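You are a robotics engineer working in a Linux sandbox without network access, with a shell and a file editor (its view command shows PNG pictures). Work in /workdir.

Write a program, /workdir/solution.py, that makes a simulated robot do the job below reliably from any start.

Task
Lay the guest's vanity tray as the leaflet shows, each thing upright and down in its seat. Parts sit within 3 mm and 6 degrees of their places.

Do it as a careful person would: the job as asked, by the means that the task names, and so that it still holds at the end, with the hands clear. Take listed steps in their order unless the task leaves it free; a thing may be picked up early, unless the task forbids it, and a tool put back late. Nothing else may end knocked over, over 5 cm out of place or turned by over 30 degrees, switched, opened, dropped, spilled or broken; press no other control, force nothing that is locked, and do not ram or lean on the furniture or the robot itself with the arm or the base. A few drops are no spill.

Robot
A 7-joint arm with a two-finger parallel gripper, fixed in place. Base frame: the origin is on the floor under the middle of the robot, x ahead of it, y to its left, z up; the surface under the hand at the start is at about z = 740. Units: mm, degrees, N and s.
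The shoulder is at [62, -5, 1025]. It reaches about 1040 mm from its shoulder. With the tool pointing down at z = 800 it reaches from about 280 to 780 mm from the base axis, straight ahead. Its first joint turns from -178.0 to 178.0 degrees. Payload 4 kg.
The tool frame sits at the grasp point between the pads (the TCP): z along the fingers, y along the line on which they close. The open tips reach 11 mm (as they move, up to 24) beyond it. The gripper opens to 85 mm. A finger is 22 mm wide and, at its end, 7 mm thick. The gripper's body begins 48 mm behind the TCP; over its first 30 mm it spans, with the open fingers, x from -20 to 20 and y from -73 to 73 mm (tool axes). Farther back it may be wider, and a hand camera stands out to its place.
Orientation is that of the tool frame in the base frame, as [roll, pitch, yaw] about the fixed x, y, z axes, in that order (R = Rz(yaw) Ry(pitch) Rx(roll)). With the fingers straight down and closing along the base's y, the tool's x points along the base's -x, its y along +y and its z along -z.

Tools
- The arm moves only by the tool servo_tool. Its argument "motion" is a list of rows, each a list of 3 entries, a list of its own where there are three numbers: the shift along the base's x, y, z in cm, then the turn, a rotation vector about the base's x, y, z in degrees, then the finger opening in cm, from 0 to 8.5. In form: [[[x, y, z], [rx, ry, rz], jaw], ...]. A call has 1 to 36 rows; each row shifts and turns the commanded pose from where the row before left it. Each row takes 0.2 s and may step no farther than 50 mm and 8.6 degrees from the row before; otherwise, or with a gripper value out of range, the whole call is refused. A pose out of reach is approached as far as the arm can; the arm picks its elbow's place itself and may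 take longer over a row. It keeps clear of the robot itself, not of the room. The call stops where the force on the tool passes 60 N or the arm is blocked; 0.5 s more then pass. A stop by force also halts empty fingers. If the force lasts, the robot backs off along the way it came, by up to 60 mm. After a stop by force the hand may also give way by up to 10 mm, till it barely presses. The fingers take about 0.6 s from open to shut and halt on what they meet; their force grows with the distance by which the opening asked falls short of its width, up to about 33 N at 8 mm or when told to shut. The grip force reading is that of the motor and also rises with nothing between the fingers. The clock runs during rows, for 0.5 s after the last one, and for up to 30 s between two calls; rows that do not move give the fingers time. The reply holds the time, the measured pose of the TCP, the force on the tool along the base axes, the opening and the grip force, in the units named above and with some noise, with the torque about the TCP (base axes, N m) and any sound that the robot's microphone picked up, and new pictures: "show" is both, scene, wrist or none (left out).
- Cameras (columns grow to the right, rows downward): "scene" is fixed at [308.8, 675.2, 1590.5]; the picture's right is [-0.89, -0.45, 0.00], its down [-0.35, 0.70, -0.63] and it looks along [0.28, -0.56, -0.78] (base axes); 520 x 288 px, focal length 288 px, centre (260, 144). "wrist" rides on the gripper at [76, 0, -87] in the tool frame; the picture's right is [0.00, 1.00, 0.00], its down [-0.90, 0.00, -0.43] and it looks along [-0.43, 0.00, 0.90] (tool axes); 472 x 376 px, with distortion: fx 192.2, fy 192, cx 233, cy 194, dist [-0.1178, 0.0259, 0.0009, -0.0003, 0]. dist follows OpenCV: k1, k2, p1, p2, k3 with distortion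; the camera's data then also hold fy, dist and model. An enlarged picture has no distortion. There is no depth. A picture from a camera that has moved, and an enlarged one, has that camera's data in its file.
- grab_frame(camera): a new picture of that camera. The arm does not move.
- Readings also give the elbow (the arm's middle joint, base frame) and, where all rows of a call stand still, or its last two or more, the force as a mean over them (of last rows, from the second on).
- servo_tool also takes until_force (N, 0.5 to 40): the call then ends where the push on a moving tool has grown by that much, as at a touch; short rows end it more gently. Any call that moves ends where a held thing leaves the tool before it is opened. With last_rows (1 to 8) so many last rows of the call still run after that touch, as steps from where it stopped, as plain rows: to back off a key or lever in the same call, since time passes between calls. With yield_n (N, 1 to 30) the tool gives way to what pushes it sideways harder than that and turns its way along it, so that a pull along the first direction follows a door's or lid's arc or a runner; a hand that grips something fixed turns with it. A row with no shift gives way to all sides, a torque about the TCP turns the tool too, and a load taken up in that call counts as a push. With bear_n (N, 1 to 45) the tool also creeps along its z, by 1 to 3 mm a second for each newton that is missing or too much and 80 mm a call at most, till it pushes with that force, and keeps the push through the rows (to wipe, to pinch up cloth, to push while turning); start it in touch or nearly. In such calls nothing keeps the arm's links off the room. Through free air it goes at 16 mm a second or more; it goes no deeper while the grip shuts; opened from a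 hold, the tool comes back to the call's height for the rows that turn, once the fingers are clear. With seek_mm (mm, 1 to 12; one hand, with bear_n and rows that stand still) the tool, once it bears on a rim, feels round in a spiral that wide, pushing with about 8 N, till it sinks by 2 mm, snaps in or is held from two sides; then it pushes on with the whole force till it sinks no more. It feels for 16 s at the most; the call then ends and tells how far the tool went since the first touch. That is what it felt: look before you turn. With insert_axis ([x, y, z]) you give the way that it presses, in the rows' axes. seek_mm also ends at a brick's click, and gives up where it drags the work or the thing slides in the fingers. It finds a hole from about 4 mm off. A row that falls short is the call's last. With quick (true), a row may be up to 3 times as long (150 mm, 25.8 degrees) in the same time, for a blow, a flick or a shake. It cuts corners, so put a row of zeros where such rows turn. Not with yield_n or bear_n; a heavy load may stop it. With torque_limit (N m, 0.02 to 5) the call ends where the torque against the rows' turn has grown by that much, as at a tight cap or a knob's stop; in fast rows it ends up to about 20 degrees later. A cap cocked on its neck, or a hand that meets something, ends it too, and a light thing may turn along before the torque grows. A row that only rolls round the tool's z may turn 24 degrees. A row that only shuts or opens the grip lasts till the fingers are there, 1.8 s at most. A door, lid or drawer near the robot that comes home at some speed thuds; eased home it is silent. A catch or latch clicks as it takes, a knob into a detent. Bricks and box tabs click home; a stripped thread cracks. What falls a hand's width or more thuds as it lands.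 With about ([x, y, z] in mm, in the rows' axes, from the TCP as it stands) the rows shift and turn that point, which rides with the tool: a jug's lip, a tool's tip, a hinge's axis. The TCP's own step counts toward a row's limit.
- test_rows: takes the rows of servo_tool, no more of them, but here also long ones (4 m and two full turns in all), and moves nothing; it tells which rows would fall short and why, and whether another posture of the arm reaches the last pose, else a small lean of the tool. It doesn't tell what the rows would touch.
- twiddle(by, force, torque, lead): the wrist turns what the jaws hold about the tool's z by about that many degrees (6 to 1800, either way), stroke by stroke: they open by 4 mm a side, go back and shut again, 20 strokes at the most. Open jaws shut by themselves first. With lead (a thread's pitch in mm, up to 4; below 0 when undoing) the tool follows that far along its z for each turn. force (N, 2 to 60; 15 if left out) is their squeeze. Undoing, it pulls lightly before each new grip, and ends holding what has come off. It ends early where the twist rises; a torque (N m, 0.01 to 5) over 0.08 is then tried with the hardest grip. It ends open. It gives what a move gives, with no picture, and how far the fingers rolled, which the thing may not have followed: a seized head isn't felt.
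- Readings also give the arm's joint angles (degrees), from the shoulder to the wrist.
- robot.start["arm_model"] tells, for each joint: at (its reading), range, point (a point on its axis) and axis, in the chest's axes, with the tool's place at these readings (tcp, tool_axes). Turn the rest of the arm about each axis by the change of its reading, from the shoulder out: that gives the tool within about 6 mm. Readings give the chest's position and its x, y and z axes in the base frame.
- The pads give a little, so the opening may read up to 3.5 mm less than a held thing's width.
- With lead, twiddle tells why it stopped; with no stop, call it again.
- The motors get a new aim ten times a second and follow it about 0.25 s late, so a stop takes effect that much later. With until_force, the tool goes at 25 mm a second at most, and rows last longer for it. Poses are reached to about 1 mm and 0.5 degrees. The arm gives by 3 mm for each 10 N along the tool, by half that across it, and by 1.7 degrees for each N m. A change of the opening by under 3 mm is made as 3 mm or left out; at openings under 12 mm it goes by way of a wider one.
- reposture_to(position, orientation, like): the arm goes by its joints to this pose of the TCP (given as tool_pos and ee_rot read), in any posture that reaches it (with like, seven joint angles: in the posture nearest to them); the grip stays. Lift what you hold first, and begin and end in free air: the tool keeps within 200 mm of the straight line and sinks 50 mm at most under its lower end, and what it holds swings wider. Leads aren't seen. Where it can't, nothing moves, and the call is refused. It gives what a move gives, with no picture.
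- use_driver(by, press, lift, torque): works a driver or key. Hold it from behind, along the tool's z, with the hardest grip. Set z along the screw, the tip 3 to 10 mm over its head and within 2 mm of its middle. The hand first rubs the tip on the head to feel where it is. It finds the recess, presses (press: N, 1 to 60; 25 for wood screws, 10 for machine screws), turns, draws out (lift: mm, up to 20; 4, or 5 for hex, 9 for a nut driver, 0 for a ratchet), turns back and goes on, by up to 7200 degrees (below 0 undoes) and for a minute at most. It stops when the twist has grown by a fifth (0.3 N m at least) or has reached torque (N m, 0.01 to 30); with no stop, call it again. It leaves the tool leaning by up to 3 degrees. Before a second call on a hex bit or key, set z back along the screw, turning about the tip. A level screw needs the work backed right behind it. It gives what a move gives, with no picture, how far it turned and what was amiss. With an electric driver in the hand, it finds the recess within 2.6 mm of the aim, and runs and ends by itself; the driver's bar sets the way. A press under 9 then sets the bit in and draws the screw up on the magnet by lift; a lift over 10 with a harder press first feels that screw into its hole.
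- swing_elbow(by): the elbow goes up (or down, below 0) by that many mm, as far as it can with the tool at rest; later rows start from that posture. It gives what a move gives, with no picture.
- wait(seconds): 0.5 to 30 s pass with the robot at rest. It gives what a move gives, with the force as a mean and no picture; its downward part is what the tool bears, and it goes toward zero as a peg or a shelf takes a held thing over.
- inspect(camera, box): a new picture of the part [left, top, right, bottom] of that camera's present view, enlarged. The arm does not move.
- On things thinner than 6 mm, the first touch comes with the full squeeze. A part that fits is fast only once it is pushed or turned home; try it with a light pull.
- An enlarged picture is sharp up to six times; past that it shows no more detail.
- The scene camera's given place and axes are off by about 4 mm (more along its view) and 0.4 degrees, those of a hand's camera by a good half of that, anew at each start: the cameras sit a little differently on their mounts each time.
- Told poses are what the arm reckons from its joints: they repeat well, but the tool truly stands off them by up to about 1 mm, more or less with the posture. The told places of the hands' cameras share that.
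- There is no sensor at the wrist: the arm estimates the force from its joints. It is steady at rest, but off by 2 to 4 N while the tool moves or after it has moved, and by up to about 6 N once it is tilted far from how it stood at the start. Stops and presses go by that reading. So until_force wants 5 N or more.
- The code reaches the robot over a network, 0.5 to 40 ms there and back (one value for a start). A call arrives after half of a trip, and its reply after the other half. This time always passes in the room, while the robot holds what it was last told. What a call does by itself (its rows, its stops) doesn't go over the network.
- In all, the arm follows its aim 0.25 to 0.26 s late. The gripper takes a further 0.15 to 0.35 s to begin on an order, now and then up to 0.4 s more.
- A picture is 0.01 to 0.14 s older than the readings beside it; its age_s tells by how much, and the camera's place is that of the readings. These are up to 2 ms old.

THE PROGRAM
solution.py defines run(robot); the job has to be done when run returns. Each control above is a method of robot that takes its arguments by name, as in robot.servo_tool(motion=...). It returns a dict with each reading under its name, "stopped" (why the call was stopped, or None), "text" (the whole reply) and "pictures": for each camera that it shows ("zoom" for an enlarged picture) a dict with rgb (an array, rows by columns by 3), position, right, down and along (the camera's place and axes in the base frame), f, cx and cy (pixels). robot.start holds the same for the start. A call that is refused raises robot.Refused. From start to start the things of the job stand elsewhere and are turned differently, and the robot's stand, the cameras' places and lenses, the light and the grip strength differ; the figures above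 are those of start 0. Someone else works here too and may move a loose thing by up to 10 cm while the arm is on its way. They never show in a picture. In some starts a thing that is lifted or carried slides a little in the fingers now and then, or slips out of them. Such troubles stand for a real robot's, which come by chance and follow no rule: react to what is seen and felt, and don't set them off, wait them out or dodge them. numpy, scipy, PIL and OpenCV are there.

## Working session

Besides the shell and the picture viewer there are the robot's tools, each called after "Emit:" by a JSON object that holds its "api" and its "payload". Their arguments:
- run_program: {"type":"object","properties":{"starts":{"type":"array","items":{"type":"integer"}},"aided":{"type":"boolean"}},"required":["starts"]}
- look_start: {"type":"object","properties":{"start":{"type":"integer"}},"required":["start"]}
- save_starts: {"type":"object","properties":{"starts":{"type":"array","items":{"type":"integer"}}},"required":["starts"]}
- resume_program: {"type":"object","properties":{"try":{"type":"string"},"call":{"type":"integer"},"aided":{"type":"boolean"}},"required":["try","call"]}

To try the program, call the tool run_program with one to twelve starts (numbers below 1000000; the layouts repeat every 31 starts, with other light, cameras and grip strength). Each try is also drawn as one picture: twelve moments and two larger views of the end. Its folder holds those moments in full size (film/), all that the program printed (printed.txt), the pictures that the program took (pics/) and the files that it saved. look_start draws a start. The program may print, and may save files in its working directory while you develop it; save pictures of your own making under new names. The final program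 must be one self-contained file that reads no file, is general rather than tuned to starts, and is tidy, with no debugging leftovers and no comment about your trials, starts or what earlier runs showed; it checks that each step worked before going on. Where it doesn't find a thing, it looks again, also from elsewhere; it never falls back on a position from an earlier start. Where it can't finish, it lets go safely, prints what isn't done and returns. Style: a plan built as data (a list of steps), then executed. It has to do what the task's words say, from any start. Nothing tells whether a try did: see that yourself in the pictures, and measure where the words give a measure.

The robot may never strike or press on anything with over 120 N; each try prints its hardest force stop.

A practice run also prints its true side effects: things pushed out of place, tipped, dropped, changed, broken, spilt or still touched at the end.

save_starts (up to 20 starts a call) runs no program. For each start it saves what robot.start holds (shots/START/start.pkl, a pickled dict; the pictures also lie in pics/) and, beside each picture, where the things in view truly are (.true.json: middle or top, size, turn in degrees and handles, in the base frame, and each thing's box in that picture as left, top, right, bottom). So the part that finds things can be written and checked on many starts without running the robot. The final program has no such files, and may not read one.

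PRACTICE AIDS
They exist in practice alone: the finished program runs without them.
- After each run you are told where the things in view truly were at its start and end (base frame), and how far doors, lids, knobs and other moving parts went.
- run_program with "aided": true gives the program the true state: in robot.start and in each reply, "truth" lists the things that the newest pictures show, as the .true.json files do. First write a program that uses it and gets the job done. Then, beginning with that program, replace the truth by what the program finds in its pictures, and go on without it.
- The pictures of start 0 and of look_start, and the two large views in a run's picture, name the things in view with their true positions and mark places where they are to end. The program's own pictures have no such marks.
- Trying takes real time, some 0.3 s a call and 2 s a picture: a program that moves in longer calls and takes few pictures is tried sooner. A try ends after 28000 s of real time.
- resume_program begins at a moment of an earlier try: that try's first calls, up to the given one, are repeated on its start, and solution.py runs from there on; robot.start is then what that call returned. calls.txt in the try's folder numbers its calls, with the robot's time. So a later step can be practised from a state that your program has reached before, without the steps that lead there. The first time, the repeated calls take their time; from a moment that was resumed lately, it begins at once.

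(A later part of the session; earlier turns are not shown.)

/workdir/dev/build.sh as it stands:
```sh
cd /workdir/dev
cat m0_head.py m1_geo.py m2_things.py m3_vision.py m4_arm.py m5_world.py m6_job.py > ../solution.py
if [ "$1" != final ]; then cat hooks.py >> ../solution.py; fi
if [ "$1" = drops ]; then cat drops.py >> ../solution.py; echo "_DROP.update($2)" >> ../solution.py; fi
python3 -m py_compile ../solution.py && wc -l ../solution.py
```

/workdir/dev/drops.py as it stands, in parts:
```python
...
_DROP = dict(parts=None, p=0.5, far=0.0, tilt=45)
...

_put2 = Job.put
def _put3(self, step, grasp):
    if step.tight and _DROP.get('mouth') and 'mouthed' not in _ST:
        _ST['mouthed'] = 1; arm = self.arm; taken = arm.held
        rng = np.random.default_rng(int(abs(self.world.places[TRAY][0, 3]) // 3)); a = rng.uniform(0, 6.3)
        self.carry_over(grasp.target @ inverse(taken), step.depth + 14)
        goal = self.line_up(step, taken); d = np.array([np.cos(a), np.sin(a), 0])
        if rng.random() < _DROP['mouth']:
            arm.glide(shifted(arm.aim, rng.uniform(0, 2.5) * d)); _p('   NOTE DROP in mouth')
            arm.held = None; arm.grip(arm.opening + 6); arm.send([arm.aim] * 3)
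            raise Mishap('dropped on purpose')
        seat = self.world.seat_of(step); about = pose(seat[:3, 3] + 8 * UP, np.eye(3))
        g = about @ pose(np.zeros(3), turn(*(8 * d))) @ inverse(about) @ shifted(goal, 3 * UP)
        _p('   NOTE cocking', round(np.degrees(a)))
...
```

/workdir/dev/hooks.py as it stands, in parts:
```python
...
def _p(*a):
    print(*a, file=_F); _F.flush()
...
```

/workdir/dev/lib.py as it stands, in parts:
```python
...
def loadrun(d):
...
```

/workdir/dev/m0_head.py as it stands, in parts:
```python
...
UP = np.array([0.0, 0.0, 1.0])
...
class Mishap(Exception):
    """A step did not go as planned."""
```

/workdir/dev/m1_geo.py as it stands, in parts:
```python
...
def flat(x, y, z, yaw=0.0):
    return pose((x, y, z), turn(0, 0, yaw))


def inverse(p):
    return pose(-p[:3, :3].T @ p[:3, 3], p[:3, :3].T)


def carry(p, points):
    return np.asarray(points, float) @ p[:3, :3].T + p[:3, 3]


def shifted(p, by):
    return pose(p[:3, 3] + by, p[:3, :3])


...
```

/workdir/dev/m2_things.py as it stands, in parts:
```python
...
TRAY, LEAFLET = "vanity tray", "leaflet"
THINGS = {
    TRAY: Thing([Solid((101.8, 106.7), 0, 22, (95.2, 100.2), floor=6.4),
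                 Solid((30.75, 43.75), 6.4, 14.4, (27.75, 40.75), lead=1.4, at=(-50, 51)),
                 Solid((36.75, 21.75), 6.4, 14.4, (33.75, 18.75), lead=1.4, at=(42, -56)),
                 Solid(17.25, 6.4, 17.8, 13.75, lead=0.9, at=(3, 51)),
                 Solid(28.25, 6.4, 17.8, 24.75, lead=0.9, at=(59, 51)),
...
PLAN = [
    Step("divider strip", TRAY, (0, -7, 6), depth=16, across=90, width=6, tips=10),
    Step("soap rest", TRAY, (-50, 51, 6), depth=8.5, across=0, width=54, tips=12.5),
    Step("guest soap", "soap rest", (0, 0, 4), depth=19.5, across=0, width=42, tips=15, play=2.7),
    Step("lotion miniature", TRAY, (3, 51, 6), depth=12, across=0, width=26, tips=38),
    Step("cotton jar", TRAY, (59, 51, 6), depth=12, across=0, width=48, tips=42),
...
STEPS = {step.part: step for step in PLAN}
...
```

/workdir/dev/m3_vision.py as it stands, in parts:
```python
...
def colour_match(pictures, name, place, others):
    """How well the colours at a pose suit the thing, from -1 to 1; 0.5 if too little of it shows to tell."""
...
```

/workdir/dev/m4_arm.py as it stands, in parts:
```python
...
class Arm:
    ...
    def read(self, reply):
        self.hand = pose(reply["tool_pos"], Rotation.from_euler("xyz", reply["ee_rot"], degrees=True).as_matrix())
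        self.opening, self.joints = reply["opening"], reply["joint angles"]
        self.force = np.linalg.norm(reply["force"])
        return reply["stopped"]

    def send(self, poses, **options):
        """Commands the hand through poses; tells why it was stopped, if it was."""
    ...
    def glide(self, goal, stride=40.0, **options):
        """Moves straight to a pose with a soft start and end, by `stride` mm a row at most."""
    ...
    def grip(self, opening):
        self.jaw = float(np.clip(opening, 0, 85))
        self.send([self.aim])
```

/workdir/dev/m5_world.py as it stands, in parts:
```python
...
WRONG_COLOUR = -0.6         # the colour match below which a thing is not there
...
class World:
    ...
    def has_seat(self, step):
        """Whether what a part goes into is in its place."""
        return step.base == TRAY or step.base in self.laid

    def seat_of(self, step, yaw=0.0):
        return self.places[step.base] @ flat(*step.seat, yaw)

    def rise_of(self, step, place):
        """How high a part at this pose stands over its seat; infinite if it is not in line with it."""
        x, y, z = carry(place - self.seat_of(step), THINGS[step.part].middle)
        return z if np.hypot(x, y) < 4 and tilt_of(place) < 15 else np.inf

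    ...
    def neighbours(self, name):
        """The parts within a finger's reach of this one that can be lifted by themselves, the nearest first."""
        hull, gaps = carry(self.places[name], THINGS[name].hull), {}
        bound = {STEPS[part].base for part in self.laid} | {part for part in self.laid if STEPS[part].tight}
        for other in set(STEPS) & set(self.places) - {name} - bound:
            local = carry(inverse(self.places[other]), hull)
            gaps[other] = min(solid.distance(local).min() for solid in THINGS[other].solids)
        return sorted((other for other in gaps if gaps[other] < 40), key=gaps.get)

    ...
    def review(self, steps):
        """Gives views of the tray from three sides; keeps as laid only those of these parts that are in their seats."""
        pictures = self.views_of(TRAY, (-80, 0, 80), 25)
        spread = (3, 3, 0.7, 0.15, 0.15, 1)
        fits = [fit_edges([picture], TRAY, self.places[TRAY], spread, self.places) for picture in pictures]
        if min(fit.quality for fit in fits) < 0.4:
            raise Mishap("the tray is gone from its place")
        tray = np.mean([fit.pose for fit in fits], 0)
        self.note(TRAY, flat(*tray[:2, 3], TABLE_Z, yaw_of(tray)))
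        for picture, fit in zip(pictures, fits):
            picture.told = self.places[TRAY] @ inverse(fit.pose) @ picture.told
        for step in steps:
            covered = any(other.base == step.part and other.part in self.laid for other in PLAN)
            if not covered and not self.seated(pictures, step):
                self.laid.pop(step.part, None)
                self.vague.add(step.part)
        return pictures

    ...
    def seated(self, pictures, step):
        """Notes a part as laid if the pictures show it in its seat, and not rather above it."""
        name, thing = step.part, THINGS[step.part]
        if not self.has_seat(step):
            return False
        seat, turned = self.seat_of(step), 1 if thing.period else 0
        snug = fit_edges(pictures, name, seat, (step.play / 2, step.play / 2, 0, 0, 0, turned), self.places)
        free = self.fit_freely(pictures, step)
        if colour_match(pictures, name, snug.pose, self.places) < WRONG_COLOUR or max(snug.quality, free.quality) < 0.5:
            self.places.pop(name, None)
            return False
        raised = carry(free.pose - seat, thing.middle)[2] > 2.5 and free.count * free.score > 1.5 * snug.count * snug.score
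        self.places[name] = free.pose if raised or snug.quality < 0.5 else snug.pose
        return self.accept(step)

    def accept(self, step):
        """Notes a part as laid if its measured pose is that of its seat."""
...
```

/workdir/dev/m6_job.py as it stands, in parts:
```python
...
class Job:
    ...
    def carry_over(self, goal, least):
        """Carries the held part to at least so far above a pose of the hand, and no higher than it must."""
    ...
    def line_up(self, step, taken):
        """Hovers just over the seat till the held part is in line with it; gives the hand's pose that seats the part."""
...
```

```bash
cd /workdir && sed -n 150,375p dev/m3_vision.py
```

```text
        """The thing's visible edge points: in space, in the picture, and their normals there."""
        thing = THINGS[name]
        eye = carry(inverse(place), self.eye[:3, 3])
        step = np.clip(thing.radius / 25, 1.5, 4)
        points, tangents, probes = map(np.vstack, zip(*(solid.edges(eye, step) for solid in thing.solids)))
        probes = probes + 0.35 * unit(eye - probes)
        seen = ~np.any([solid.hides(eye, probes, -0.45 * solid.rounding) for solid in thing.solids], 0)
        points, tangents = carry(place, points[seen]), tangents[seen] @ place[:3, :3].T
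        pixels = self.project(points)
        run = self.project(points + tangents) - pixels
        seen = self.inside(pixels, 5) & ~self.hidden(points + 2 * unit(self.eye[:3, 3] - points), others)
        seen &= np.linalg.norm(run, axis=1) > 0.25 * self.scale(place[:3, 3])
        return points[seen], pixels[seen], unit(run[seen])[:, ::-1] * [1, -1]


@dataclass
class Fit:
    pose: np.ndarray
    quality: float = 0.0    # the share of the thing's visible edges that the pictures bear out
    score: float = 0.0      # how closely they do
    count: int = 0          # the number of edge points


def fit_edges(pictures, name, guess, spread, others, frame=None):
    """Moves a thing from `guess` till its edges meet those of the pictures.

    `spread` tells how far the guess may be off: along x, y, z and about them, in `frame` if one is given.
    """
    spread = np.array(spread, float)
    if frame is None:
        frame = pose(carry(guess, THINGS[name].middle))
    others = {other: place for other, place in others.items() if other != name}
    random = np.random.default_rng(0)

    def moved(u):
        return frame @ pose(u[:3] * spread[:3], turn(*(u[3:] * spread[3:]))) @ inverse(frame) @ guess

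    u = np.zeros(6)
    for scatter, starts in ((1.0, 160), (0.3, 50), (0.0, 1), (0.0, 1)):
        slopes, offsets, strengths = [], [], []
        for picture in pictures:
            points, pixels, normals = picture.edges(name, moved(u), others)
            if len(points) < 8:
                continue
            if starts > 1 and len(points) > 260:
                some = np.linspace(0, len(points) - 1, 260).astype(int)
                points, pixels, normals = points[some], pixels[some], normals[some]
            local = carry(inverse(moved(u)), points)
            slope = np.stack([np.sum((picture.project(carry(moved(u + 0.01 * e), local)) - pixels) * normals, 1) * 100
                              for e in np.eye(6)], 1)
            reach = min(2.5 * scatter * np.linalg.norm(slope, axis=1).max(), 90) + 4
            offset, strength = picture.ridges(pixels, normals, round(reach), 10 if starts > 1 else 3)
            slopes.append(slope)
            offsets.append(np.pad(offset, ((0, 0), (0, 10 - offset.shape[1]))))
            strengths.append(np.pad(strength, ((0, 0), (0, 10 - offset.shape[1]))))
        if not slopes:
            return Fit(guess)
        slope, offset, strength = (np.vstack(a).astype(np.float32) for a in (slopes, offsets, strengths))
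        change = scatter * random.normal(size=(starts, 6)) * (np.arange(starts) > 0)[:, None]
        widest = max(0.3 * scatter * np.median(np.linalg.norm(slope, axis=1)), 1.3)
        for width in np.geomspace(widest, 1.0 if starts > 1 else 0.8, 8 if starts > 1 else 5):
            shift = (change @ slope.T).astype(np.float32)
            pull = strength * np.exp(-0.5 * ((offset - shift[..., None]) / np.float32(width)) ** 2)
            weight = pull.max(2)
            target = offset[np.arange(len(offset)), pull.argmax(2)]
            weighted = weight[..., None] * slope * (100 / len(slope) / width ** 2)
            normal = weighted.transpose(0, 2, 1) @ slope + np.eye(6)
            change = np.linalg.solve(normal, (np.sum(weighted * target[..., None], 1) - u)[..., None])[..., 0]
        best = np.argmax(weight.mean(1) - 0.004 * np.sum((u + change) ** 2, 1))
        u = u + change[best]
    enough = min(len(slope) / 40, 1.0)
    return Fit(moved(u), enough * float(np.mean(weight[best] > 0.2)), enough * float(np.mean(weight[best])), len(slope))


def colour_match(pictures, name, place, others):
    """How well the colours at a pose suit the thing, from -1 to 1; 0.5 if too little of it shows to tell."""
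    points, votes = carry(place, THINGS[name].core), []
    for picture in pictures:
        pixels = picture.project(points)
        seen = picture.inside(pixels) & ~picture.hidden(points, {other: p for other, p in others.items() if other != name})
        columns, rows = np.round(pixels[seen]).astype(int).T
        votes += list(picture.votes(name)[rows, columns])
    return np.mean(votes) if len(votes) > len(points) / 4 else 0.5


def match_outlines(picture, name, votes, seed, attitudes):
    """Slides the thing's outline, in each attitude, over the votes round a seed; gives (score, pose) pairs."""
    thing = THINGS[name]
    scale = picture.scale(seed)
    shrink = min(1.0, (50 if thing.radius > 80 else 24) / (thing.radius * scale))
    half = int(2.3 * thing.radius * scale * shrink) + 3
    origin = picture.project(seed) - half / shrink
    patch = cv2.warpAffine(cv2.blur(votes, (int(1 / shrink),) * 2), np.c_[np.eye(2) / shrink, origin], (2 * half + 1,) * 2,
                           flags=cv2.INTER_LINEAR | cv2.WARP_INVERSE_MAP)
    found = []
    for axes in attitudes:
        place = thing.resting(seed[0], seed[1], TABLE_Z + (0 if name == TRAY else 4), axes)
        outlines = [(outline - origin) * shrink for outline in picture.outlines(thing.solids, place)]
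        corner = np.floor(np.vstack(outlines).min(0)) - 4
        size = (np.ceil(np.vstack(outlines).max(0)) - corner + 5).astype(int)
        if size.max() >= len(patch):
            continue
        inner = np.zeros(size[::-1], np.uint8)
        for outline in outlines:
            cv2.fillConvexPoly(inner, np.round((outline - corner) * 16).astype(np.int32), 1, shift=4)
        band = cv2.dilate(inner, np.ones((7, 7))) - inner
        score = (cv2.matchTemplate(patch, inner.astype(np.float32), cv2.TM_CCORR) / inner.sum()
                 - cv2.matchTemplate(np.maximum(patch, 0), band.astype(np.float32), cv2.TM_CCORR) / band.sum())
        _, top, _, where = cv2.minMaxLoc(score)
        middle = carry(place, thing.middle)
        there = picture.on_level(picture.project(middle) + (where - corner) / shrink, middle[2])
        found.append((top, shifted(place, there - middle)))
    return sorted(found, key=lambda pair: -pair[0])


def attitudes_of(name, fallen):
    """The axes in which a thing is looked for: a list for each way that it can lie."""
    thing = THINGS[name]
    if name == LEAFLET:
        return [[turn(0, 0, yaw) @ turn(-29.5, 0, 0) for yaw in range(-150, -29, 6)]]
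    spans = {(0, 0, 0): 90 if name == TRAY else max(thing.period, 1)}
    if fallen:
        spans.update(dict.fromkeys(thing.ways, thing.period or 360))
    pitch = 5 if thing.radius > 80 else 12
    return [[turn(0, 0, yaw) @ turn(*way) for yaw in range(0, span, pitch)] for way, span in spans.items()]


def open_votes(picture, name, others):
    """The colour votes for a thing, and the mask of the hand and the other things, where there are none."""
    masked = picture.cover(hand_solids(picture.opening), picture.hand)
    for other in set(others) - {name, TRAY}:
        masked |= picture.cover(THINGS[other].solids, others[other])
    return np.where(masked, np.float32(-0.1), picture.votes(name)), masked


def spot(picture, name, others, allowed, fallen=False):
    """Looks for a thing all over a picture; gives (merit, pose) pairs, the best first."""
    thing = THINGS[name]
    votes, masked = open_votes(picture, name, others)
    level = TABLE_Z + thing.height / 2
    scale = picture.scale(picture.on_level(picture.size / 2, level))
    if name == LEAFLET:     # its print counts as paper
        votes = cv2.morphologyEx(votes, cv2.MORPH_CLOSE, np.ones((int(35 * scale) * 2 + 1,) * 2))
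    blur = min(thing.radius / 4, 12 if name in (TRAY, LEAFLET) else 7) * scale
    heat = cv2.GaussianBlur(sum(picture.odds(c) for c, vote in thing.colours.items() if vote >= 1) * ~masked, (0, 0), blur)
    rows, columns = np.mgrid[0:heat.shape[0]:3, 0:heat.shape[1]:3]
    ground = picture.on_level(np.stack([columns, rows], -1), level)
    heat = heat[rows, columns] * allowed(ground)
    rough = []
    while heat.max() > 0.12 and len(rough) < 18:
        seed = ground[np.unravel_index(heat.argmax(), heat.shape)]
        heat[np.linalg.norm(ground - seed, axis=-1) < 0.9 * thing.radius] = 0
        rough += match_outlines(picture, name, votes, seed, sum(attitudes_of(name, fallen), []))[:3]
    found = []
    for score, place in sorted(rough, key=lambda pair: -pair[0])[:5 if fallen else 2]:
        if score < 0.05:
            break
        closer = match_outlines(picture, name, votes, carry(place, thing.middle), [place[:3, :3]])
        score, place = closer[0] if closer else (score, place)
        if not allowed(carry(place, thing.middle)):
            continue
        wide = 8 if name in (TRAY, LEAFLET) else 3
        spread = (wide, wide, 2, 0, 0, 4 if thing.period or tilt_of(place) > 10 else 0)
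        variants = {TRAY: [flat(0, 0, 0, yaw) for yaw in (0, 90, 180, 270)],
                    LEAFLET: [flat(x, 0, 0) for x in range(-120, 121, 20)]}
        for variant in variants.get(name, [np.eye(4)]):
            fit = fit_edges([picture], name, place @ variant, spread, others)
            sink = 0 if fallen else max(fit.pose[2, 3] - FLOORS["slate"], 0)
            found.append((min(score, 1.0) + fit.quality, shifted(fit.pose, -sink * UP)))
    return sorted(found, key=lambda pair: -pair[0])


def fit_any_way(pictures, name, guess, others):
    """The best fit of a part that may lie any way near a guess; to lie flat is likelier than to lean."""
    def fitted(places, spread):
        return sorted((fit_edges(pictures, name, place, spread, others) for place in places), key=lambda fit: -fit.score)

    middle, guesses = carry(guess, THINGS[name].middle), []
    for picture in pictures:
        votes = open_votes(picture, name, others)[0]
        for attitudes in attitudes_of(name, True):
            guesses += [place for _, place in match_outlines(picture, name, votes, middle, attitudes)[:1]]
    lying = fitted(guesses, (5, 5, 3, 0, 0, 8))
    leaning = fitted([guess] + [fit.pose for fit in lying[:4]], (5, 5, 6, 10, 10, 10))[0]
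    leaning = fit_edges(pictures, name, leaning.pose, (3, 3, 3, 6, 6, 3), others)
    return lying[0] if lying and lying[0].score > leaning.score - 0.06 else leaning


def mouth_first(pictures, name, place, others):
    """The pose of a hollow part, with its ends swapped if its mouth shows better at the other one."""
    ends = [place, place @ THINGS[name].flip]
    fits = [fit_edges(pictures, name, end, (1, 1, 1, 0, 0, 1), others) for end in ends]
    return ends[np.argmax([fit.count * (fit.score - 0.25) for fit in fits])]


def tidied(name, place):
    """Of the poses that look the same, the most upright; a round thing is spun till its x is level."""
    thing = THINGS[name]
    if place[2, 2] < 0 and len(thing.solids) == 1 and thing.solids[0].hole is None:
        place = place @ thing.flip
    return place if thing.period else place @ flat(0, 0, 0, -np.degrees(np.arctan2(place[2, 0], place[2, 1])))


def free_spots(pictures):
    """Points on the table or on a parts tray with bare floor round them, each with the points where that floor ends."""
    spots = []
    for colour in ("table", "slate"):
        xs, ys = np.mgrid[250:850:5, -650:800:5]
        ground = np.stack([xs, ys, np.full(xs.shape, FLOORS[colour])], -1)
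        bare = np.zeros(ground.shape[:2], bool)
        for picture in pictures:
            edges = cv2.dilate(np.linalg.norm(np.dstack(picture.slopes), axis=2), np.ones((5, 5))) > 7
            odds = picture.odds(colour) * ~edges * ~picture.cover(hand_solids(picture.opening), picture.hand)
            bare |= cv2.remap(odds, picture.project(ground).astype(np.float32), None, cv2.INTER_LINEAR) > 0.5
        clearance = 5 * cv2.distanceTransform(np.pad(bare, 1).astype(np.uint8), cv2.DIST_L2, 5)[1:-1, 1:-1]
        border = ground[(clearance > 0) & (clearance < 6)]
        clearance[np.abs(np.linalg.norm(ground[..., :2], axis=-1) - 570) > 140] = 0
        while clearance.max() > (55 if len(spots) > 1 else 40):
            middle = ground[np.unravel_index(clearance.argmax(), clearance.shape)]
            spots.append((middle, border[np.linalg.norm(border - middle, axis=1) < 120]))
            clearance[np.linalg.norm(ground - middle, axis=-1) < 100] = 0
    return spots


def table_outline(picture, known):
    """The table top's outline in the base frame, grown by what this picture shows of it."""
```

```bash
cd /workdir && for s in 52 94 139 5; do echo "== $s"; awk '/NOTE cocking/{f=1} /^lay pumice/{f=0} f' runs/043_start$s/dbg.txt | grep -e NOTE -e "TRUTH jar st" -e "^tamp" -e "stopper (3, 3" | sed 's/ was.*//; s/ by .*//' | cut -c1-110; done; echo; awk '/NOTE DROP/{f=1} f' runs/043_start11/dbg.txt | grep -v -e "^  #" -e "  fit " -e TRUTH | sed 's/\[[0-9.]*, [0-9.]*\] was/was/; s/\.0\b//g; s/^ *//' | cut -c1-110 | grep -v -e ^seated -e ^free_hand -e ^let_go -e ^review | head -120 | tr '\n' '|'
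```

```text
== 52
   NOTE cocking 235
      TRUTH jar stopper [687.0, 168.0, 838.0] yaw -58.0 tilt 8 [819.0, 857.0]
      TRUTH jar stopper [689.0, 167.0, 828.0] yaw -58.0 tilt 7 [810.0, 847.0]
tamp jar stopper
      TRUTH jar stopper [689.0, 167.0, 825.0] yaw -57.0 tilt 0 [810.0, 840.0]
      fit jar stopper (3, 3, 4, 4, 4, 0) q=0.84/0.52 [689.0, 167.0, 810.4] yaw -91.4 tilt 0.7
      fit jar stopper (3, 3, 4, 4, 4, 0) q=0.84/0.52 [689.0, 167.0, 810.4] yaw -91.4 tilt 0.7
== 94
   NOTE cocking 125
      TRUTH jar stopper [662.0, 156.0, 838.0] yaw -48.0 tilt 8 [820.0, 857.0]
      TRUTH jar stopper [663.0, 156.0, 827.0] yaw -48.0 tilt 6 [810.0, 845.0]
tamp jar stopper
      TRUTH jar stopper [663.0, 156.0, 825.0] yaw -47.0 tilt 0 [809.0, 840.0]
      fit jar stopper (3, 3, 4, 4, 4, 0) q=0.88/0.57 [663.0, 154.9, 809.9] yaw -88.8 tilt 0.7
      fit jar stopper (3, 3, 4, 4, 4, 0) q=0.88/0.57 [663.0, 154.9, 809.9] yaw -88.8 tilt 0.7
== 139
   NOTE cocking 198
      TRUTH jar stopper [762.0, 56.0, 839.0] yaw -82.0 tilt 8 [820.0, 857.0]
      TRUTH jar stopper [763.0, 56.0, 827.0] yaw -82.0 tilt 6 [810.0, 845.0]
      TRUTH jar stopper [761.0, 56.0, 828.0] yaw -82.0 tilt 6 [810.0, 845.0]
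tamp jar stopper
      TRUTH jar stopper [762.0, 56.0, 825.0] yaw -82.0 tilt 0 [809.0, 840.0]
      fit jar stopper (3, 3, 4, 4, 4, 0) q=0.91/0.60 [762.1, 56.8, 810.1] yaw -73.8 tilt 0.2
      fit jar stopper (3, 3, 4, 4, 4, 0) q=0.91/0.60 [762.1, 56.8, 810.1] yaw -73.8 tilt 0.2
== 5
   NOTE cocking 125
      TRUTH jar stopper [674.0, 61.0, 838.0] yaw -49.0 tilt 8 [819.0, 856.0]
      TRUTH jar stopper [676.0, 62.0, 826.0] yaw -48.0 tilt 4 [810.0, 843.0]
      TRUTH jar stopper [674.0, 60.0, 827.0] yaw -48.0 tilt 4 [810.0, 844.0]
      TRUTH jar stopper [672.0, 60.0, 825.0] yaw -50.0 tilt 0 [810.0, 840.0]
tamp jar stopper
      fit jar stopper (3, 3, 4, 4, 4, 0) q=0.88/0.58 [672.5, 60.5, 810.5] yaw -74.4 tilt 0.6
      fit jar stopper (3, 3, 4, 4, 4, 0) q=0.88/0.58 [672.5, 60.5, 810.5] yaw -74.4 tilt 0.6

NOTE DROP in mouth|MOVED jar stopper [710, -49, 825] yaw -63 tilt 0 was [708, -49, 839]|MISHAP lay dropped on purpose|take_stock|NOTE seated false cotton jar|NOTE seated false jar stopper|spot jar stopper 1.16 [752.7, -22.4, 761.1] yaw -56.4 tilt 60|spot jar stopper 1.20 [751, -79.4, 762.5] yaw -120.4 tilt 60|NOTE reposture|lay cotton jar|MISHAP lay the cotton jar does not show|take_stock|NOTE seated false cotton jar|lay cotton jar|MISHAP lay the cotton jar does not show|take_stock|NOTE seated false cotton jar|spot cotton jar 1.03 [700.7, -58.4, 764.9] yaw 146.3 tilt 90|spot cotton jar 1.03 [700.7, -58.4, 764.9] yaw 146.3 tilt 90|lay cotton jar|trace cotton jar|MISHAP trace the cotton jar cannot be made out|take_stock|NOTE seated false cotton jar|lay cotton jar|MISHAP lay the cotton jar does not show|take_stock|NOTE seated false cotton jar|lay cotton jar|MISHAP lay the cotton jar does not show|take_stock|NOTE seated false cotton jar|spot cotton jar 1.01 [708, -60.2, 766.1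] yaw 160.3 tilt 90|spot cotton jar 1.01 [708, -60.2, 766.1] yaw 160.3 tilt 90|lay cotton jar|trace cotton jar|move_aside cotton jar|grasp_for_table cotton jar|NOTE no grasp|NOTE move_aside false cotton jar|move_aside guest soap|grasp_for_table guest soap|NOTE lean 0 opening 85 target [495, 165, 740] yaw -159.2 tilt 0|approach guest soap|take guest soap|set_down|move_aside cotton jar|grasp_for_table cotton jar|NOTE no grasp|NOTE move_aside false cotton jar|move_aside soap rest|grasp_for_table soap rest|NOTE lean 0 opening 85 target [485, -20, 740] yaw 177.3 tilt 0|approach soap rest|MOVED divider strip [657, 14, 764] yaw -94 tilt 3 was [658, 14, 764]|take soap rest|set_down|move_aside cotton jar|grasp_for_table cotton jar|NOTE no grasp|NOTE move_aside false cotton jar|move_aside lotion miniature|grasp_for_table lotion miniature|NOTE lean 0 opening 50.2 target [640, -255, 744] yaw -113.7 tilt 0|approach lotion miniature|MISHAP approach the fingers met something on the way to the lotion miniature|MOVED cotton jar [711, -51, 783] yaw -3 tilt 3 was [711, -49, 782]|MOVED jar stopper [711, -54, 826] yaw -64 tilt 3 was [711, -49, 825]|take_stock|NOTE seated false cotton jar|lay soap rest|trace soap rest|grasp_for_seat soap rest|NOTE no grasp|move_aside soap rest|grasp_for_table soap rest|NOTE lean 0 opening 78.2 target [645, -250, 744] yaw 111.9 tilt 0|approach soap rest|MOVED soap rest [478, 57, 752] yaw 176 tilt 0 was [486, -20, 752]|NOTE approach false soap rest|trace soap rest|grasp_for_seat soap rest|NOTE no grasp|move_aside soap rest|grasp_for_table soap rest|NOTE lean 0 opening 78.2 target [625, 320, 744] yaw -60.5 tilt 0|approach soap rest|take soap rest|set_down|trace soap rest|grasp_for_seat soap rest|NOTE no grasp|move_aside soap rest|grasp_for_table soap rest|NOTE lean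 0 opening 78.2 target [520, 480, 740] yaw 136.2 tilt 0|approach soap rest|take soap rest|set_down|trace soap rest|grasp_for_seat soap rest|NOTE no grasp|move_aside soap rest|grasp_for_table soap rest|NOTE lean 0 opening 78.2 target [520, 480, 740] yaw 136.2 tilt 0|approach soap rest|take soap rest|set_down|trace soap rest|grasp_for_seat soap rest|NOTE no grasp|move_aside soap rest|grasp_for_table soap rest|NOTE lean 0 opening 78.2 target [625, 320, 744] yaw 119.5 tilt 0|approach soap rest|take soap rest|set_down|trace soap rest|grasp_for_seat soap rest|NOTE no grasp|move_aside soap rest|
```

```bash
cd /workdir && for f in runs/0[0-3]*/dbg.txt; do awk -v f=$(basename $(dirname $f)) '/^(put|set_down)/{n=0; w=$0} /^  #.* F /{n++; z=$0} /STOP.*left the tool/{split(z,a,/[][]/); print f, w, "call", n, a[2]}' $f; done 2>/dev/null | awk '{k=$2" "$3" "$4; print}' | sed 's/_start/:/' | awk '{c[$(NF-3)]++; if ($(NF-3)>1) print} END{for(k in c) print "call",k,c[k]}'
cd dev; cat > t_col.py <<'E'
from lib import *
for run in ['043_start131','043_start138','043_start75','043_start11','035_start52','035_start94','035_start75','035_start139']:
    L=loadrun(run); out=[]
    idx=[i for i,v in enumerate(L) if v['stack'] and v['stack'][-1]=='review']
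    for k in range(0,len(idx),3):
        V=[L[i] for i in idx[k:k+3]]; pl=dict(V[0]['places'])
        for name in ('guest soap','jar stopper'):
            st=STEPS[name]
            if st.base not in V[0]['laid']: continue
            T=V[1]['T'].get(name); seat=pl[st.base]@flat(*st.seat)
            there=T is not None and np.linalg.norm(np.subtract(T['centre'],carry(seat,THINGS[name].middle)))<10
            o={a:b for a,b in pl.items() if a!=name}
            c=[colour_match([v['P'] for v in V],name,shifted(seat,d),o) for d in ([0,0,0],[0,0,8],[12,0,8],[0,-18,8])]
            out.append(f"{name[:5]}{'+' if there else '-'}{np.round(c,1).tolist()}")
    print(run[4:],*list(dict.fromkeys(out))[:1],*[o for o in out if 'jar' in o][:2],[o for o in out if 'guest+' in o][0])
E
python3 t_col.py
```

```text
016:7 put divider strip call 2 577.0, 196.7, 817.3
016:7 put guest soap call 2 637.4, 338.1, 830.9
016:7 set_down call 2 459.1, -354.0, 852.3
016:8 set_down call 2 394.9, 235.2, 892.6
018:14  call 32 599.1, 133.7, 863.3
018:14  call 67 603.2, 131.1, 903.9
026:99 put guest soap call 36 602.7, -44.8, 776.8
029:124 put pumice stone call 2 514.2, -163.3, 826.7
030:142 put soap rest call 2 593.7, 311.0, 834.6
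call 1 26
call 2 6
call 32 1
call 36 1
call 67 1
start131 guest-[-1.0, -1.0, -1.0, -1.0] jar s-[-0.8999999761581421, -0.8999999761581421, -0.8999999761581421, -1.0] jar s+[1.0, 1.0, 0.5, 0.30000001192092896] guest+[0.8999999761581421, 0.8999999761581421, 0.699999988079071, 0.20000000298023224]
start138 guest-[-1.0, -1.0, -1.0, -1.0] jar s-[-1.0, -1.0, -1.0, -0.8999999761581421] jar s+[1.0, 1.0, 0.4000000059604645, 0.30000001192092896] guest+[0.8999999761581421, 0.8999999761581421, 0.699999988079071, 0.20000000298023224]
start75 guest-[-1.0, -1.0, -1.0, -0.8999999761581421] jar s-[-1.0, -1.0, -1.0, -1.0] jar s+[1.0, 0.8999999761581421, 0.6000000238418579, 0.20000000298023224] guest+[0.8999999761581421, 0.800000011920929, 0.699999988079071, 0.30000001192092896]
start11 guest-[-1.0, -1.0, -1.0, -0.8999999761581421] jar s-[-1.0, -1.0, -1.0, -1.0] jar s+[1.0, 0.8999999761581421, 0.6000000238418579, 0.20000000298023224] guest+[1.0, 0.8999999761581421, 0.699999988079071, 0.30000001192092896]
start52 guest-[-1.0, -1.0, -1.0, -1.0] jar s-[-0.8999999761581421, -0.8999999761581421, -0.8999999761581421, -0.8999999761581421] jar s+[1.0, 0.8999999761581421, 0.6000000238418579, 0.10000000149011612] guest+[0.8999999761581421, 0.8999999761581421, 0.699999988079071, 0.20000000298023224]
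start94 guest-[-1.0, -1.0, -1.0, -1.0] jar s-[-0.8999999761581421, -0.8999999761581421, -0.8999999761581421, -0.8999999761581421] jar s+[1.0, 0.8999999761581421, 0.6000000238418579, 0.20000000298023224] guest+[0.8999999761581421, 0.8999999761581421, 0.699999988079071, 0.20000000298023224]
start75 guest-[-1.0, -1.0, -1.0, -0.8999999761581421] jar s-[-1.0, -1.0, -1.0, -1.0] jar s+[1.0, 0.8999999761581421, 0.6000000238418579, 0.20000000298023224] guest+[0.8999999761581421, 0.8999999761581421, 0.699999988079071, 0.20000000298023224]
start139 guest-[-1.0, -1.0, -1.0, -0.8999999761581421] jar s-[-1.0, -1.0, -1.0, -1.0] jar s+[1.0, 0.8999999761581421, 0.6000000238418579, 0.10000000149011612] guest+[0.8999999761581421, 0.800000011920929, 0.699999988079071, 0.20000000298023224]
```

```bash
cd /workdir && python3 - <<'E'
def sub(p,a,b):
    s=open(p).read(); assert s.count(a)==1,(p,a,s.count(a)); open(p,'w').write(s.replace(a,b))
p='dev/m5_world.py'
sub(p,'''        for step in steps:
            covered = any(other.base == step.part and other.part in self.laid for other in PLAN)
            if not covered and not self.seated(pictures, step):
''','''        for step in reversed(steps):
            if not self.is_covered(step.part) and not self.seated(pictures, step):
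''')
sub(p,'''    def rise_of(self, step, place):''','''    def is_covered(self, name):
        """Whether a part that has been laid is hidden by the one that goes into it."""
        tops = [step for step in PLAN if step.base == name and step.part in self.places and self.has_seat(step)]
        return any(np.linalg.norm(carry(self.places[step.part] - self.seat_of(step), THINGS[step.part].middle)) < 30
                   for step in tops)

    def rise_of(self, step, place):''')
sub(p,'''        if colour_match(pictures, name, snug.pose, self.places) < WRONG_COLOUR or max(snug.quality, free.quality) < 0.5:
            self.places.pop(name, None)
''','''        match, sharp = colour_match(pictures, name, snug.pose, self.places), max(snug.quality, free.quality) > 0.5
        perched = step.base != TRAY and match > 0
        if match < WRONG_COLOUR or not (sharp or perched):
            self.places.pop(name, None)
''')
sub(p,'''snug.pose
        return self.accept(step)''','''snug.pose
        return sharp and self.accept(step)''')
sub(p,'''        bound = {STEPS[part].base for part in self.laid} | {part for part in self.laid if STEPS[part].tight}
        for other in set(STEPS) & set(self.places) - {name} - bound:
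''','''        bound = {part for part in self.laid if STEPS[part].tight or self.is_covered(part)}
        for other in set(STEPS) & set(self.places) - {name} - bound:
''')
p='dev/drops.py'; s=open(p).read(); s=s[:s.index('_put2 = Job.put')]
s+='''_put2 = Job.put
def _put3(self, step, grasp):
    if any(n in step.part for n in _DROP.get('mouth', ())) and ('mouthed', step.part) not in _ST:
        _ST['mouthed', step.part] = 1; arm = self.arm; taken = arm.held
        rng = np.random.default_rng(int(abs(self.world.places[TRAY][0, 3]) // 3) + 1000 * len(step.part) + _DROP.get('seed', 0)); a = rng.uniform(0, 6.3)
        self.carry_over(grasp.target @ inverse(taken), step.depth + 14)
        goal = self.line_up(step, taken); d = np.array([np.cos(a), np.sin(a), 0]); r = rng.uniform(0, 1) ** 2 * _DROP['off']
        arm.glide(shifted(arm.aim, r * d + 4 * UP), 4, until_force=8); _p('   NOTE DROP over seat', step.part, round(r, 1))
        arm.held = None; arm.grip(arm.opening + 6); arm.send([arm.aim] * 3)
        raise Mishap('dropped on purpose')
    return _put2(self, step, grasp)
Job.put = _put3
'''
open(p,'w').write(s)
E
bash dev/build.sh drops "dict(p=0, mouth=['stopper','guest'], off=16)"
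```

```text
1860 ../solution.py
```

Emit:
{"api": "run_program", "payload": {"starts": [52,131,138,94,139,75,5,11], "aided": true}}

```text
start 52: the program ran to its end; ended at 676 s after 358 calls; force stops 0; side effects: none; picture: runs/044_start52/film.png
truly, at the start (base frame, mm): vanity tray middle [639.0, 226.0, 751.0], turned -92.0 degrees; divider strip middle [644.0, 421.0, 762.0], turned -171.0 degrees; soap rest middle [571.0, 500.0, 756.0], turned -81.0 degrees; guest soap middle [690.0, 519.0, 760.0], turned -81.0 degrees; lotion miniature middle [639.0, 11.0, 785.0], turned -86.0 degrees; cotton jar middle [730.0, -76.0, 780.0], turned -86.0 degrees; jar stopper middle [640.0, -83.0, 759.0], turned -86.0 degrees; pumice stone middle [567.0, -31.0, 758.0], turned -86.0 degrees; rinsing cup middle [724.0, 17.0, 786.0], turned -86.0 degrees; jar parts tray middle [652.0, -35.0, 746.0], turned -86.0 degrees
truly, at the end (base frame, mm): vanity tray middle [639.0, 224.0, 751.0], turned -91.0 degrees; divider strip middle [632.0, 225.0, 764.0], turned -91.0 degrees; soap rest middle [691.0, 274.0, 758.0], turned -91.0 degrees; guest soap middle [691.0, 273.0, 766.0], turned -91.0 degrees; lotion miniature middle [691.0, 221.0, 787.0], turned -87.0 degrees; cotton jar middle [690.0, 165.0, 782.0], turned -11.0 degrees; jar stopper middle [690.0, 165.0, 825.0], turned -57.0 degrees; pumice stone middle [582.0, 184.0, 760.0], turned -91.0 degrees; rinsing cup middle [585.0, 275.0, 788.0], turned -57.0 degrees; jar parts tray middle [652.0, -35.0, 746.0], turned -86.0 degrees
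Trouble: dropped on purpose.
Trouble: dropped on purpose.
The tray is laid.

start 131: the program ran to its end; ended at 491 s after 275 calls; force stops 0; side effects: none; picture: runs/044_start131/film.png
truly, at the start (base frame, mm): vanity tray middle [585.0, 190.0, 751.0], turned -92.0 degrees; divider strip middle [588.0, 374.0, 762.0], turned -177.0 degrees; soap rest middle [524.0, 460.0, 756.0], turned -87.0 degrees; guest soap middle [644.0, 466.0, 760.0], turned -87.0 degrees; lotion miniature middle [593.0, -29.0, 785.0], turned -87.0 degrees; cotton jar middle [684.0, -117.0, 780.0], turned -87.0 degrees; jar stopper middle [594.0, -123.0, 759.0], turned -87.0 degrees; pumice stone middle [521.0, -70.0, 758.0], turned -87.0 degrees; rinsing cup middle [678.0, -24.0, 786.0], turned -87.0 degrees; jar parts tray middle [606.0, -75.0, 746.0], turned -87.0 degrees
truly, at the end (base frame, mm): vanity tray middle [586.0, 190.0, 751.0], turned -92.0 degrees; divider strip middle [579.0, 190.0, 764.0], turned -92.0 degrees; soap rest middle [639.0, 238.0, 758.0], turned -93.0 degrees; guest soap middle [638.0, 237.0, 766.0], turned -92.0 degrees; lotion miniature middle [638.0, 185.0, 787.0], turned -89.0 degrees; cotton jar middle [635.0, 130.0, 782.0], turned 14.0 degrees; jar stopper middle [635.0, 130.0, 825.0], turned -59.0 degrees; pumice stone middle [528.0, 151.0, 760.0], turned 88.0 degrees; rinsing cup middle [532.0, 242.0, 788.0], turned -55.0 degrees; soap parts tray middle [586.0, 428.0, 748.0], turned -87.0 degrees; jar parts tray middle [606.0, -75.0, 746.0], turned -87.0 degrees
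Trouble: the part slipped out of the fingers.
Trouble: dropped on purpose.
Trouble: dropped on purpose.
The tray is laid.

start 138: the program ran to its end; ended at 377 s after 219 calls; force stops 0; side effects: none; picture: runs/044_start138/film.png
truly, at the start (base frame, mm): vanity tray middle [587.0, 120.0, 751.0], turned -94.0 degrees; divider strip middle [551.0, 305.0, 762.0], turned 179.0 degrees; soap rest middle [493.0, 395.0, 756.0], turned -91.0 degrees; guest soap middle [613.0, 394.0, 760.0], turned -91.0 degrees; lotion miniature middle [610.0, -104.0, 785.0], turned -80.0 degrees; cotton jar middle [709.0, -183.0, 780.0], turned -80.0 degrees; jar stopper middle [621.0, -198.0, 759.0], turned -80.0 degrees; pumice stone middle [542.0, -153.0, 758.0], turned -80.0 degrees; rinsing cup middle [694.0, -90.0, 786.0], turned -80.0 degrees; jar parts tray middle [627.0, -149.0, 746.0], turned -80.0 degrees
truly, at the end (base frame, mm): vanity tray middle [588.0, 121.0, 751.0], turned -94.0 degrees; divider strip middle [581.0, 123.0, 764.0], turned -94.0 degrees; soap rest middle [643.0, 168.0, 758.0], turned -94.0 degrees; guest soap middle [643.0, 169.0, 766.0], turned -94.0 degrees; lotion miniature middle [640.0, 115.0, 787.0], turned -55.0 degrees; cotton jar middle [636.0, 59.0, 782.0], turned -9.0 degrees; jar stopper middle [636.0, 60.0, 829.0], turned -56.0 degrees; pumice stone middle [530.0, 84.0, 760.0], turned 86.0 degrees; rinsing cup middle [536.0, 176.0, 788.0], turned -40.0 degrees; soap parts tray middle [552.0, 360.0, 748.0], turned -91.0 degrees; jar parts tray middle [627.0, -149.0, 746.0], turned -80.0 degrees
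Trouble: dropped on purpose.
Trouble: dropped on purpose.
The tray is laid.

start 94: the program ran to its end; ended at 403 s after 230 calls; force stops 0; side effects: none; picture: runs/044_start94/film.png
truly, at the start (base frame, mm): vanity tray middle [609.0, 213.0, 751.0], turned -89.0 degrees; divider strip middle [555.0, 433.0, 762.0], turned 170.0 degrees; soap rest middle [512.0, 532.0, 756.0], turned -100.0 degrees; guest soap middle [630.0, 511.0, 760.0], turned -100.0 degrees; lotion miniature middle [594.0, -26.0, 785.0], turned -79.0 degrees; cotton jar middle [696.0, -102.0, 780.0], turned -79.0 degrees; jar stopper middle [607.0, -119.0, 759.0], turned -79.0 degrees; pumice stone middle [528.0, -77.0, 758.0], turned -79.0 degrees; rinsing cup middle [677.0, -10.0, 786.0], turned -79.0 degrees; jar parts tray middle [613.0, -70.0, 746.0], turned -79.0 degrees
truly, at the end (base frame, mm): vanity tray middle [610.0, 214.0, 751.0], turned -89.0 degrees; divider strip middle [603.0, 213.0, 764.0], turned -89.0 degrees; soap rest middle [660.0, 265.0, 758.0], turned -89.0 degrees; guest soap middle [661.0, 263.0, 766.0], turned -90.0 degrees; lotion miniature middle [662.0, 211.0, 787.0], turned -78.0 degrees; cotton jar middle [662.0, 156.0, 782.0], turned -2.0 degrees; jar stopper middle [662.0, 157.0, 825.0], turned -48.0 degrees; pumice stone middle [555.0, 171.0, 760.0], turned 91.0 degrees; rinsing cup middle [554.0, 263.0, 788.0], turned -47.0 degrees; soap parts tray middle [565.0, 487.0, 748.0], turned -100.0 degrees; jar parts tray middle [613.0, -70.0, 746.0], turned -79.0 degrees
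Trouble: dropped on purpose.
Trouble: dropped on purpose.
The tray is laid.

start 139: the program ran to its end; ended at 497 s after 290 calls; force stops 0; side effects: none; picture: runs/044_start139/film.png
truly, at the start (base frame, mm): vanity tray middle [695.0, 97.0, 751.0], turned -74.0 degrees; divider strip middle [645.0, 340.0, 762.0], turned 161.0 degrees; soap rest middle [618.0, 444.0, 756.0], turned -109.0 degrees; guest soap middle [731.0, 405.0, 760.0], turned -109.0 degrees; lotion miniature middle [690.0, -137.0, 785.0], turned -81.0 degrees; cotton jar middle [789.0, -216.0, 780.0], turned -81.0 degrees; jar stopper middle [700.0, -231.0, 759.0], turned -81.0 degrees; pumice stone middle [622.0, -185.0, 758.0], turned -81.0 degrees; rinsing cup middle [774.0, -124.0, 786.0], turned -81.0 degrees
truly, at the end (base frame, mm): vanity tray middle [696.0, 97.0, 751.0], turned -74.0 degrees; divider strip middle [689.0, 95.0, 764.0], turned 106.0 degrees; soap rest middle [731.0, 160.0, 758.0], turned -74.0 degrees; guest soap middle [731.0, 160.0, 766.0], turned -74.0 degrees; lotion miniature middle [746.0, 109.0, 787.0], turned -50.0 degrees; cotton jar middle [762.0, 55.0, 782.0], turned -80.0 degrees; jar stopper middle [762.0, 55.0, 825.0], turned -63.0 degrees; pumice stone middle [654.0, 41.0, 760.0], turned -74.0 degrees; rinsing cup middle [629.0, 130.0, 788.0], turned -50.0 degrees; soap parts tray middle [663.0, 392.0, 748.0], turned -109.0 degrees
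Trouble: dropped on purpose.
Trouble: dropped on purpose.
The tray is laid.

start 75: the program ran to its end; ended at 388 s after 221 calls; force stops 0; side effects: none; picture: runs/044_start75/film.png
truly, at the start (base frame, mm): vanity tray middle [718.0, 125.0, 751.0], turned -89.0 degrees; divider strip middle [640.0, 317.0, 762.0], turned -176.0 degrees; soap rest middle [573.0, 402.0, 756.0], turned -86.0 degrees; guest soap middle [693.0, 412.0, 760.0], turned -86.0 degrees; lotion miniature middle [698.0, -87.0, 785.0], turned -75.0 degrees; cotton jar middle [804.0, -156.0, 780.0], turned -75.0 degrees; jar stopper middle [717.0, -179.0, 759.0], turned -75.0 degrees; pumice stone middle [635.0, -143.0, 758.0], turned -75.0 degrees; rinsing cup middle [780.0, -65.0, 786.0], turned -75.0 degrees; jar parts tray middle [720.0, -130.0, 746.0], turned -75.0 degrees
truly, at the end (base frame, mm): vanity tray middle [717.0, 125.0, 751.0], turned -89.0 degrees; divider strip middle [710.0, 124.0, 764.0], turned -88.0 degrees; soap rest middle [767.0, 175.0, 758.0], turned -88.0 degrees; guest soap middle [766.0, 176.0, 766.0], turned -88.0 degrees; lotion miniature middle [767.0, 123.0, 787.0], turned -58.0 degrees; cotton jar middle [770.0, 67.0, 782.0], turned 1.0 degrees; jar stopper middle [771.0, 67.0, 825.0], turned -59.0 degrees; pumice stone middle [662.0, 82.0, 760.0], turned 92.0 degrees; rinsing cup middle [660.0, 173.0, 788.0], turned -59.0 degrees; soap parts tray middle [636.0, 372.0, 748.0], turned -86.0 degrees; jar parts tray middle [720.0, -130.0, 746.0], turned -75.0 degrees
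Trouble: dropped on purpose.
Trouble: dropped on purpose.
The tray is laid.

start 5: the program ran to its end; ended at 466 s after 262 calls; force stops 0; side effects: none; picture: runs/044_start5/film.png
truly, at the start (base frame, mm): vanity tray middle [605.0, 103.0, 751.0], turned -74.0 degrees; divider strip middle [573.0, 298.0, 762.0], turned 178.0 degrees; soap rest middle [517.0, 390.0, 756.0], turned -92.0 degrees; guest soap middle [637.0, 386.0, 760.0], turned -92.0 degrees; lotion miniature middle [569.0, -168.0, 785.0], turned -79.0 degrees; cotton jar middle [671.0, -244.0, 780.0], turned -79.0 degrees; jar stopper middle [583.0, -262.0, 759.0], turned -79.0 degrees; pumice stone middle [503.0, -219.0, 758.0], turned -79.0 degrees; rinsing cup middle [653.0, -152.0, 786.0], turned -79.0 degrees; jar parts tray middle [588.0, -213.0, 746.0], turned -79.0 degrees
truly, at the end (base frame, mm): vanity tray middle [606.0, 103.0, 751.0], turned -74.0 degrees; divider strip middle [599.0, 101.0, 764.0], turned 106.0 degrees; soap rest middle [642.0, 165.0, 758.0], turned -75.0 degrees; guest soap middle [642.0, 166.0, 766.0], turned -73.0 degrees; lotion miniature middle [657.0, 114.0, 787.0], turned -48.0 degrees; cotton jar middle [672.0, 60.0, 782.0], turned -79.0 degrees; jar stopper middle [672.0, 60.0, 825.0], turned -111.0 degrees; pumice stone middle [563.0, 47.0, 760.0], turned -74.0 degrees; rinsing cup middle [538.0, 137.0, 788.0], turned -48.0 degrees; jar parts tray middle [588.0, -213.0, 746.0], turned -79.0 degrees; soap parts tray middle [575.0, 353.0, 748.0], turned -92.0 degrees
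Trouble: dropped on purpose.
Trouble: dropped on purpose.
The tray is laid.

start 11: the program ran to its end; ended at 481 s after 275 calls; force stops 0; side effects: none; picture: runs/044_start11/film.png
truly, at the start (base frame, mm): vanity tray middle [662.0, 14.0, 751.0], turned -94.0 degrees; divider strip middle [679.0, 263.0, 762.0], turned -154.0 degrees; soap rest middle [586.0, 318.0, 756.0], turned -64.0 degrees; guest soap middle [694.0, 370.0, 760.0], turned -64.0 degrees; lotion miniature middle [626.0, -179.0, 785.0], turned -88.0 degrees; cotton jar middle [715.0, -269.0, 780.0], turned -88.0 degrees; jar stopper middle [625.0, -273.0, 759.0], turned -88.0 degrees; pumice stone middle [553.0, -219.0, 758.0], turned -88.0 degrees; rinsing cup middle [711.0, -175.0, 786.0], turned -88.0 degrees; soap parts tray middle [655.0, 313.0, 748.0], turned -64.0 degrees
truly, at the end (base frame, mm): vanity tray middle [664.0, 13.0, 751.0], turned -94.0 degrees; divider strip middle [657.0, 15.0, 764.0], turned -94.0 degrees; soap rest middle [719.0, 59.0, 758.0], turned -94.0 degrees; guest soap middle [718.0, 59.0, 766.0], turned -94.0 degrees; lotion miniature middle [715.0, 7.0, 787.0], turned -76.0 degrees; cotton jar middle [711.0, -49.0, 782.0], turned -2.0 degrees; jar stopper middle [711.0, -49.0, 825.0], turned -64.0 degrees; pumice stone middle [605.0, -24.0, 760.0], turned 86.0 degrees; rinsing cup middle [612.0, 67.0, 788.0], turned -62.0 degrees; jar parts tray middle [638.0, -226.0, 746.0], turned -88.0 degrees; soap parts tray middle [655.0, 313.0, 748.0], turned -64.0 degrees
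Trouble: dropped on purpose.
Trouble: dropped on purpose.
The tray is laid.
```

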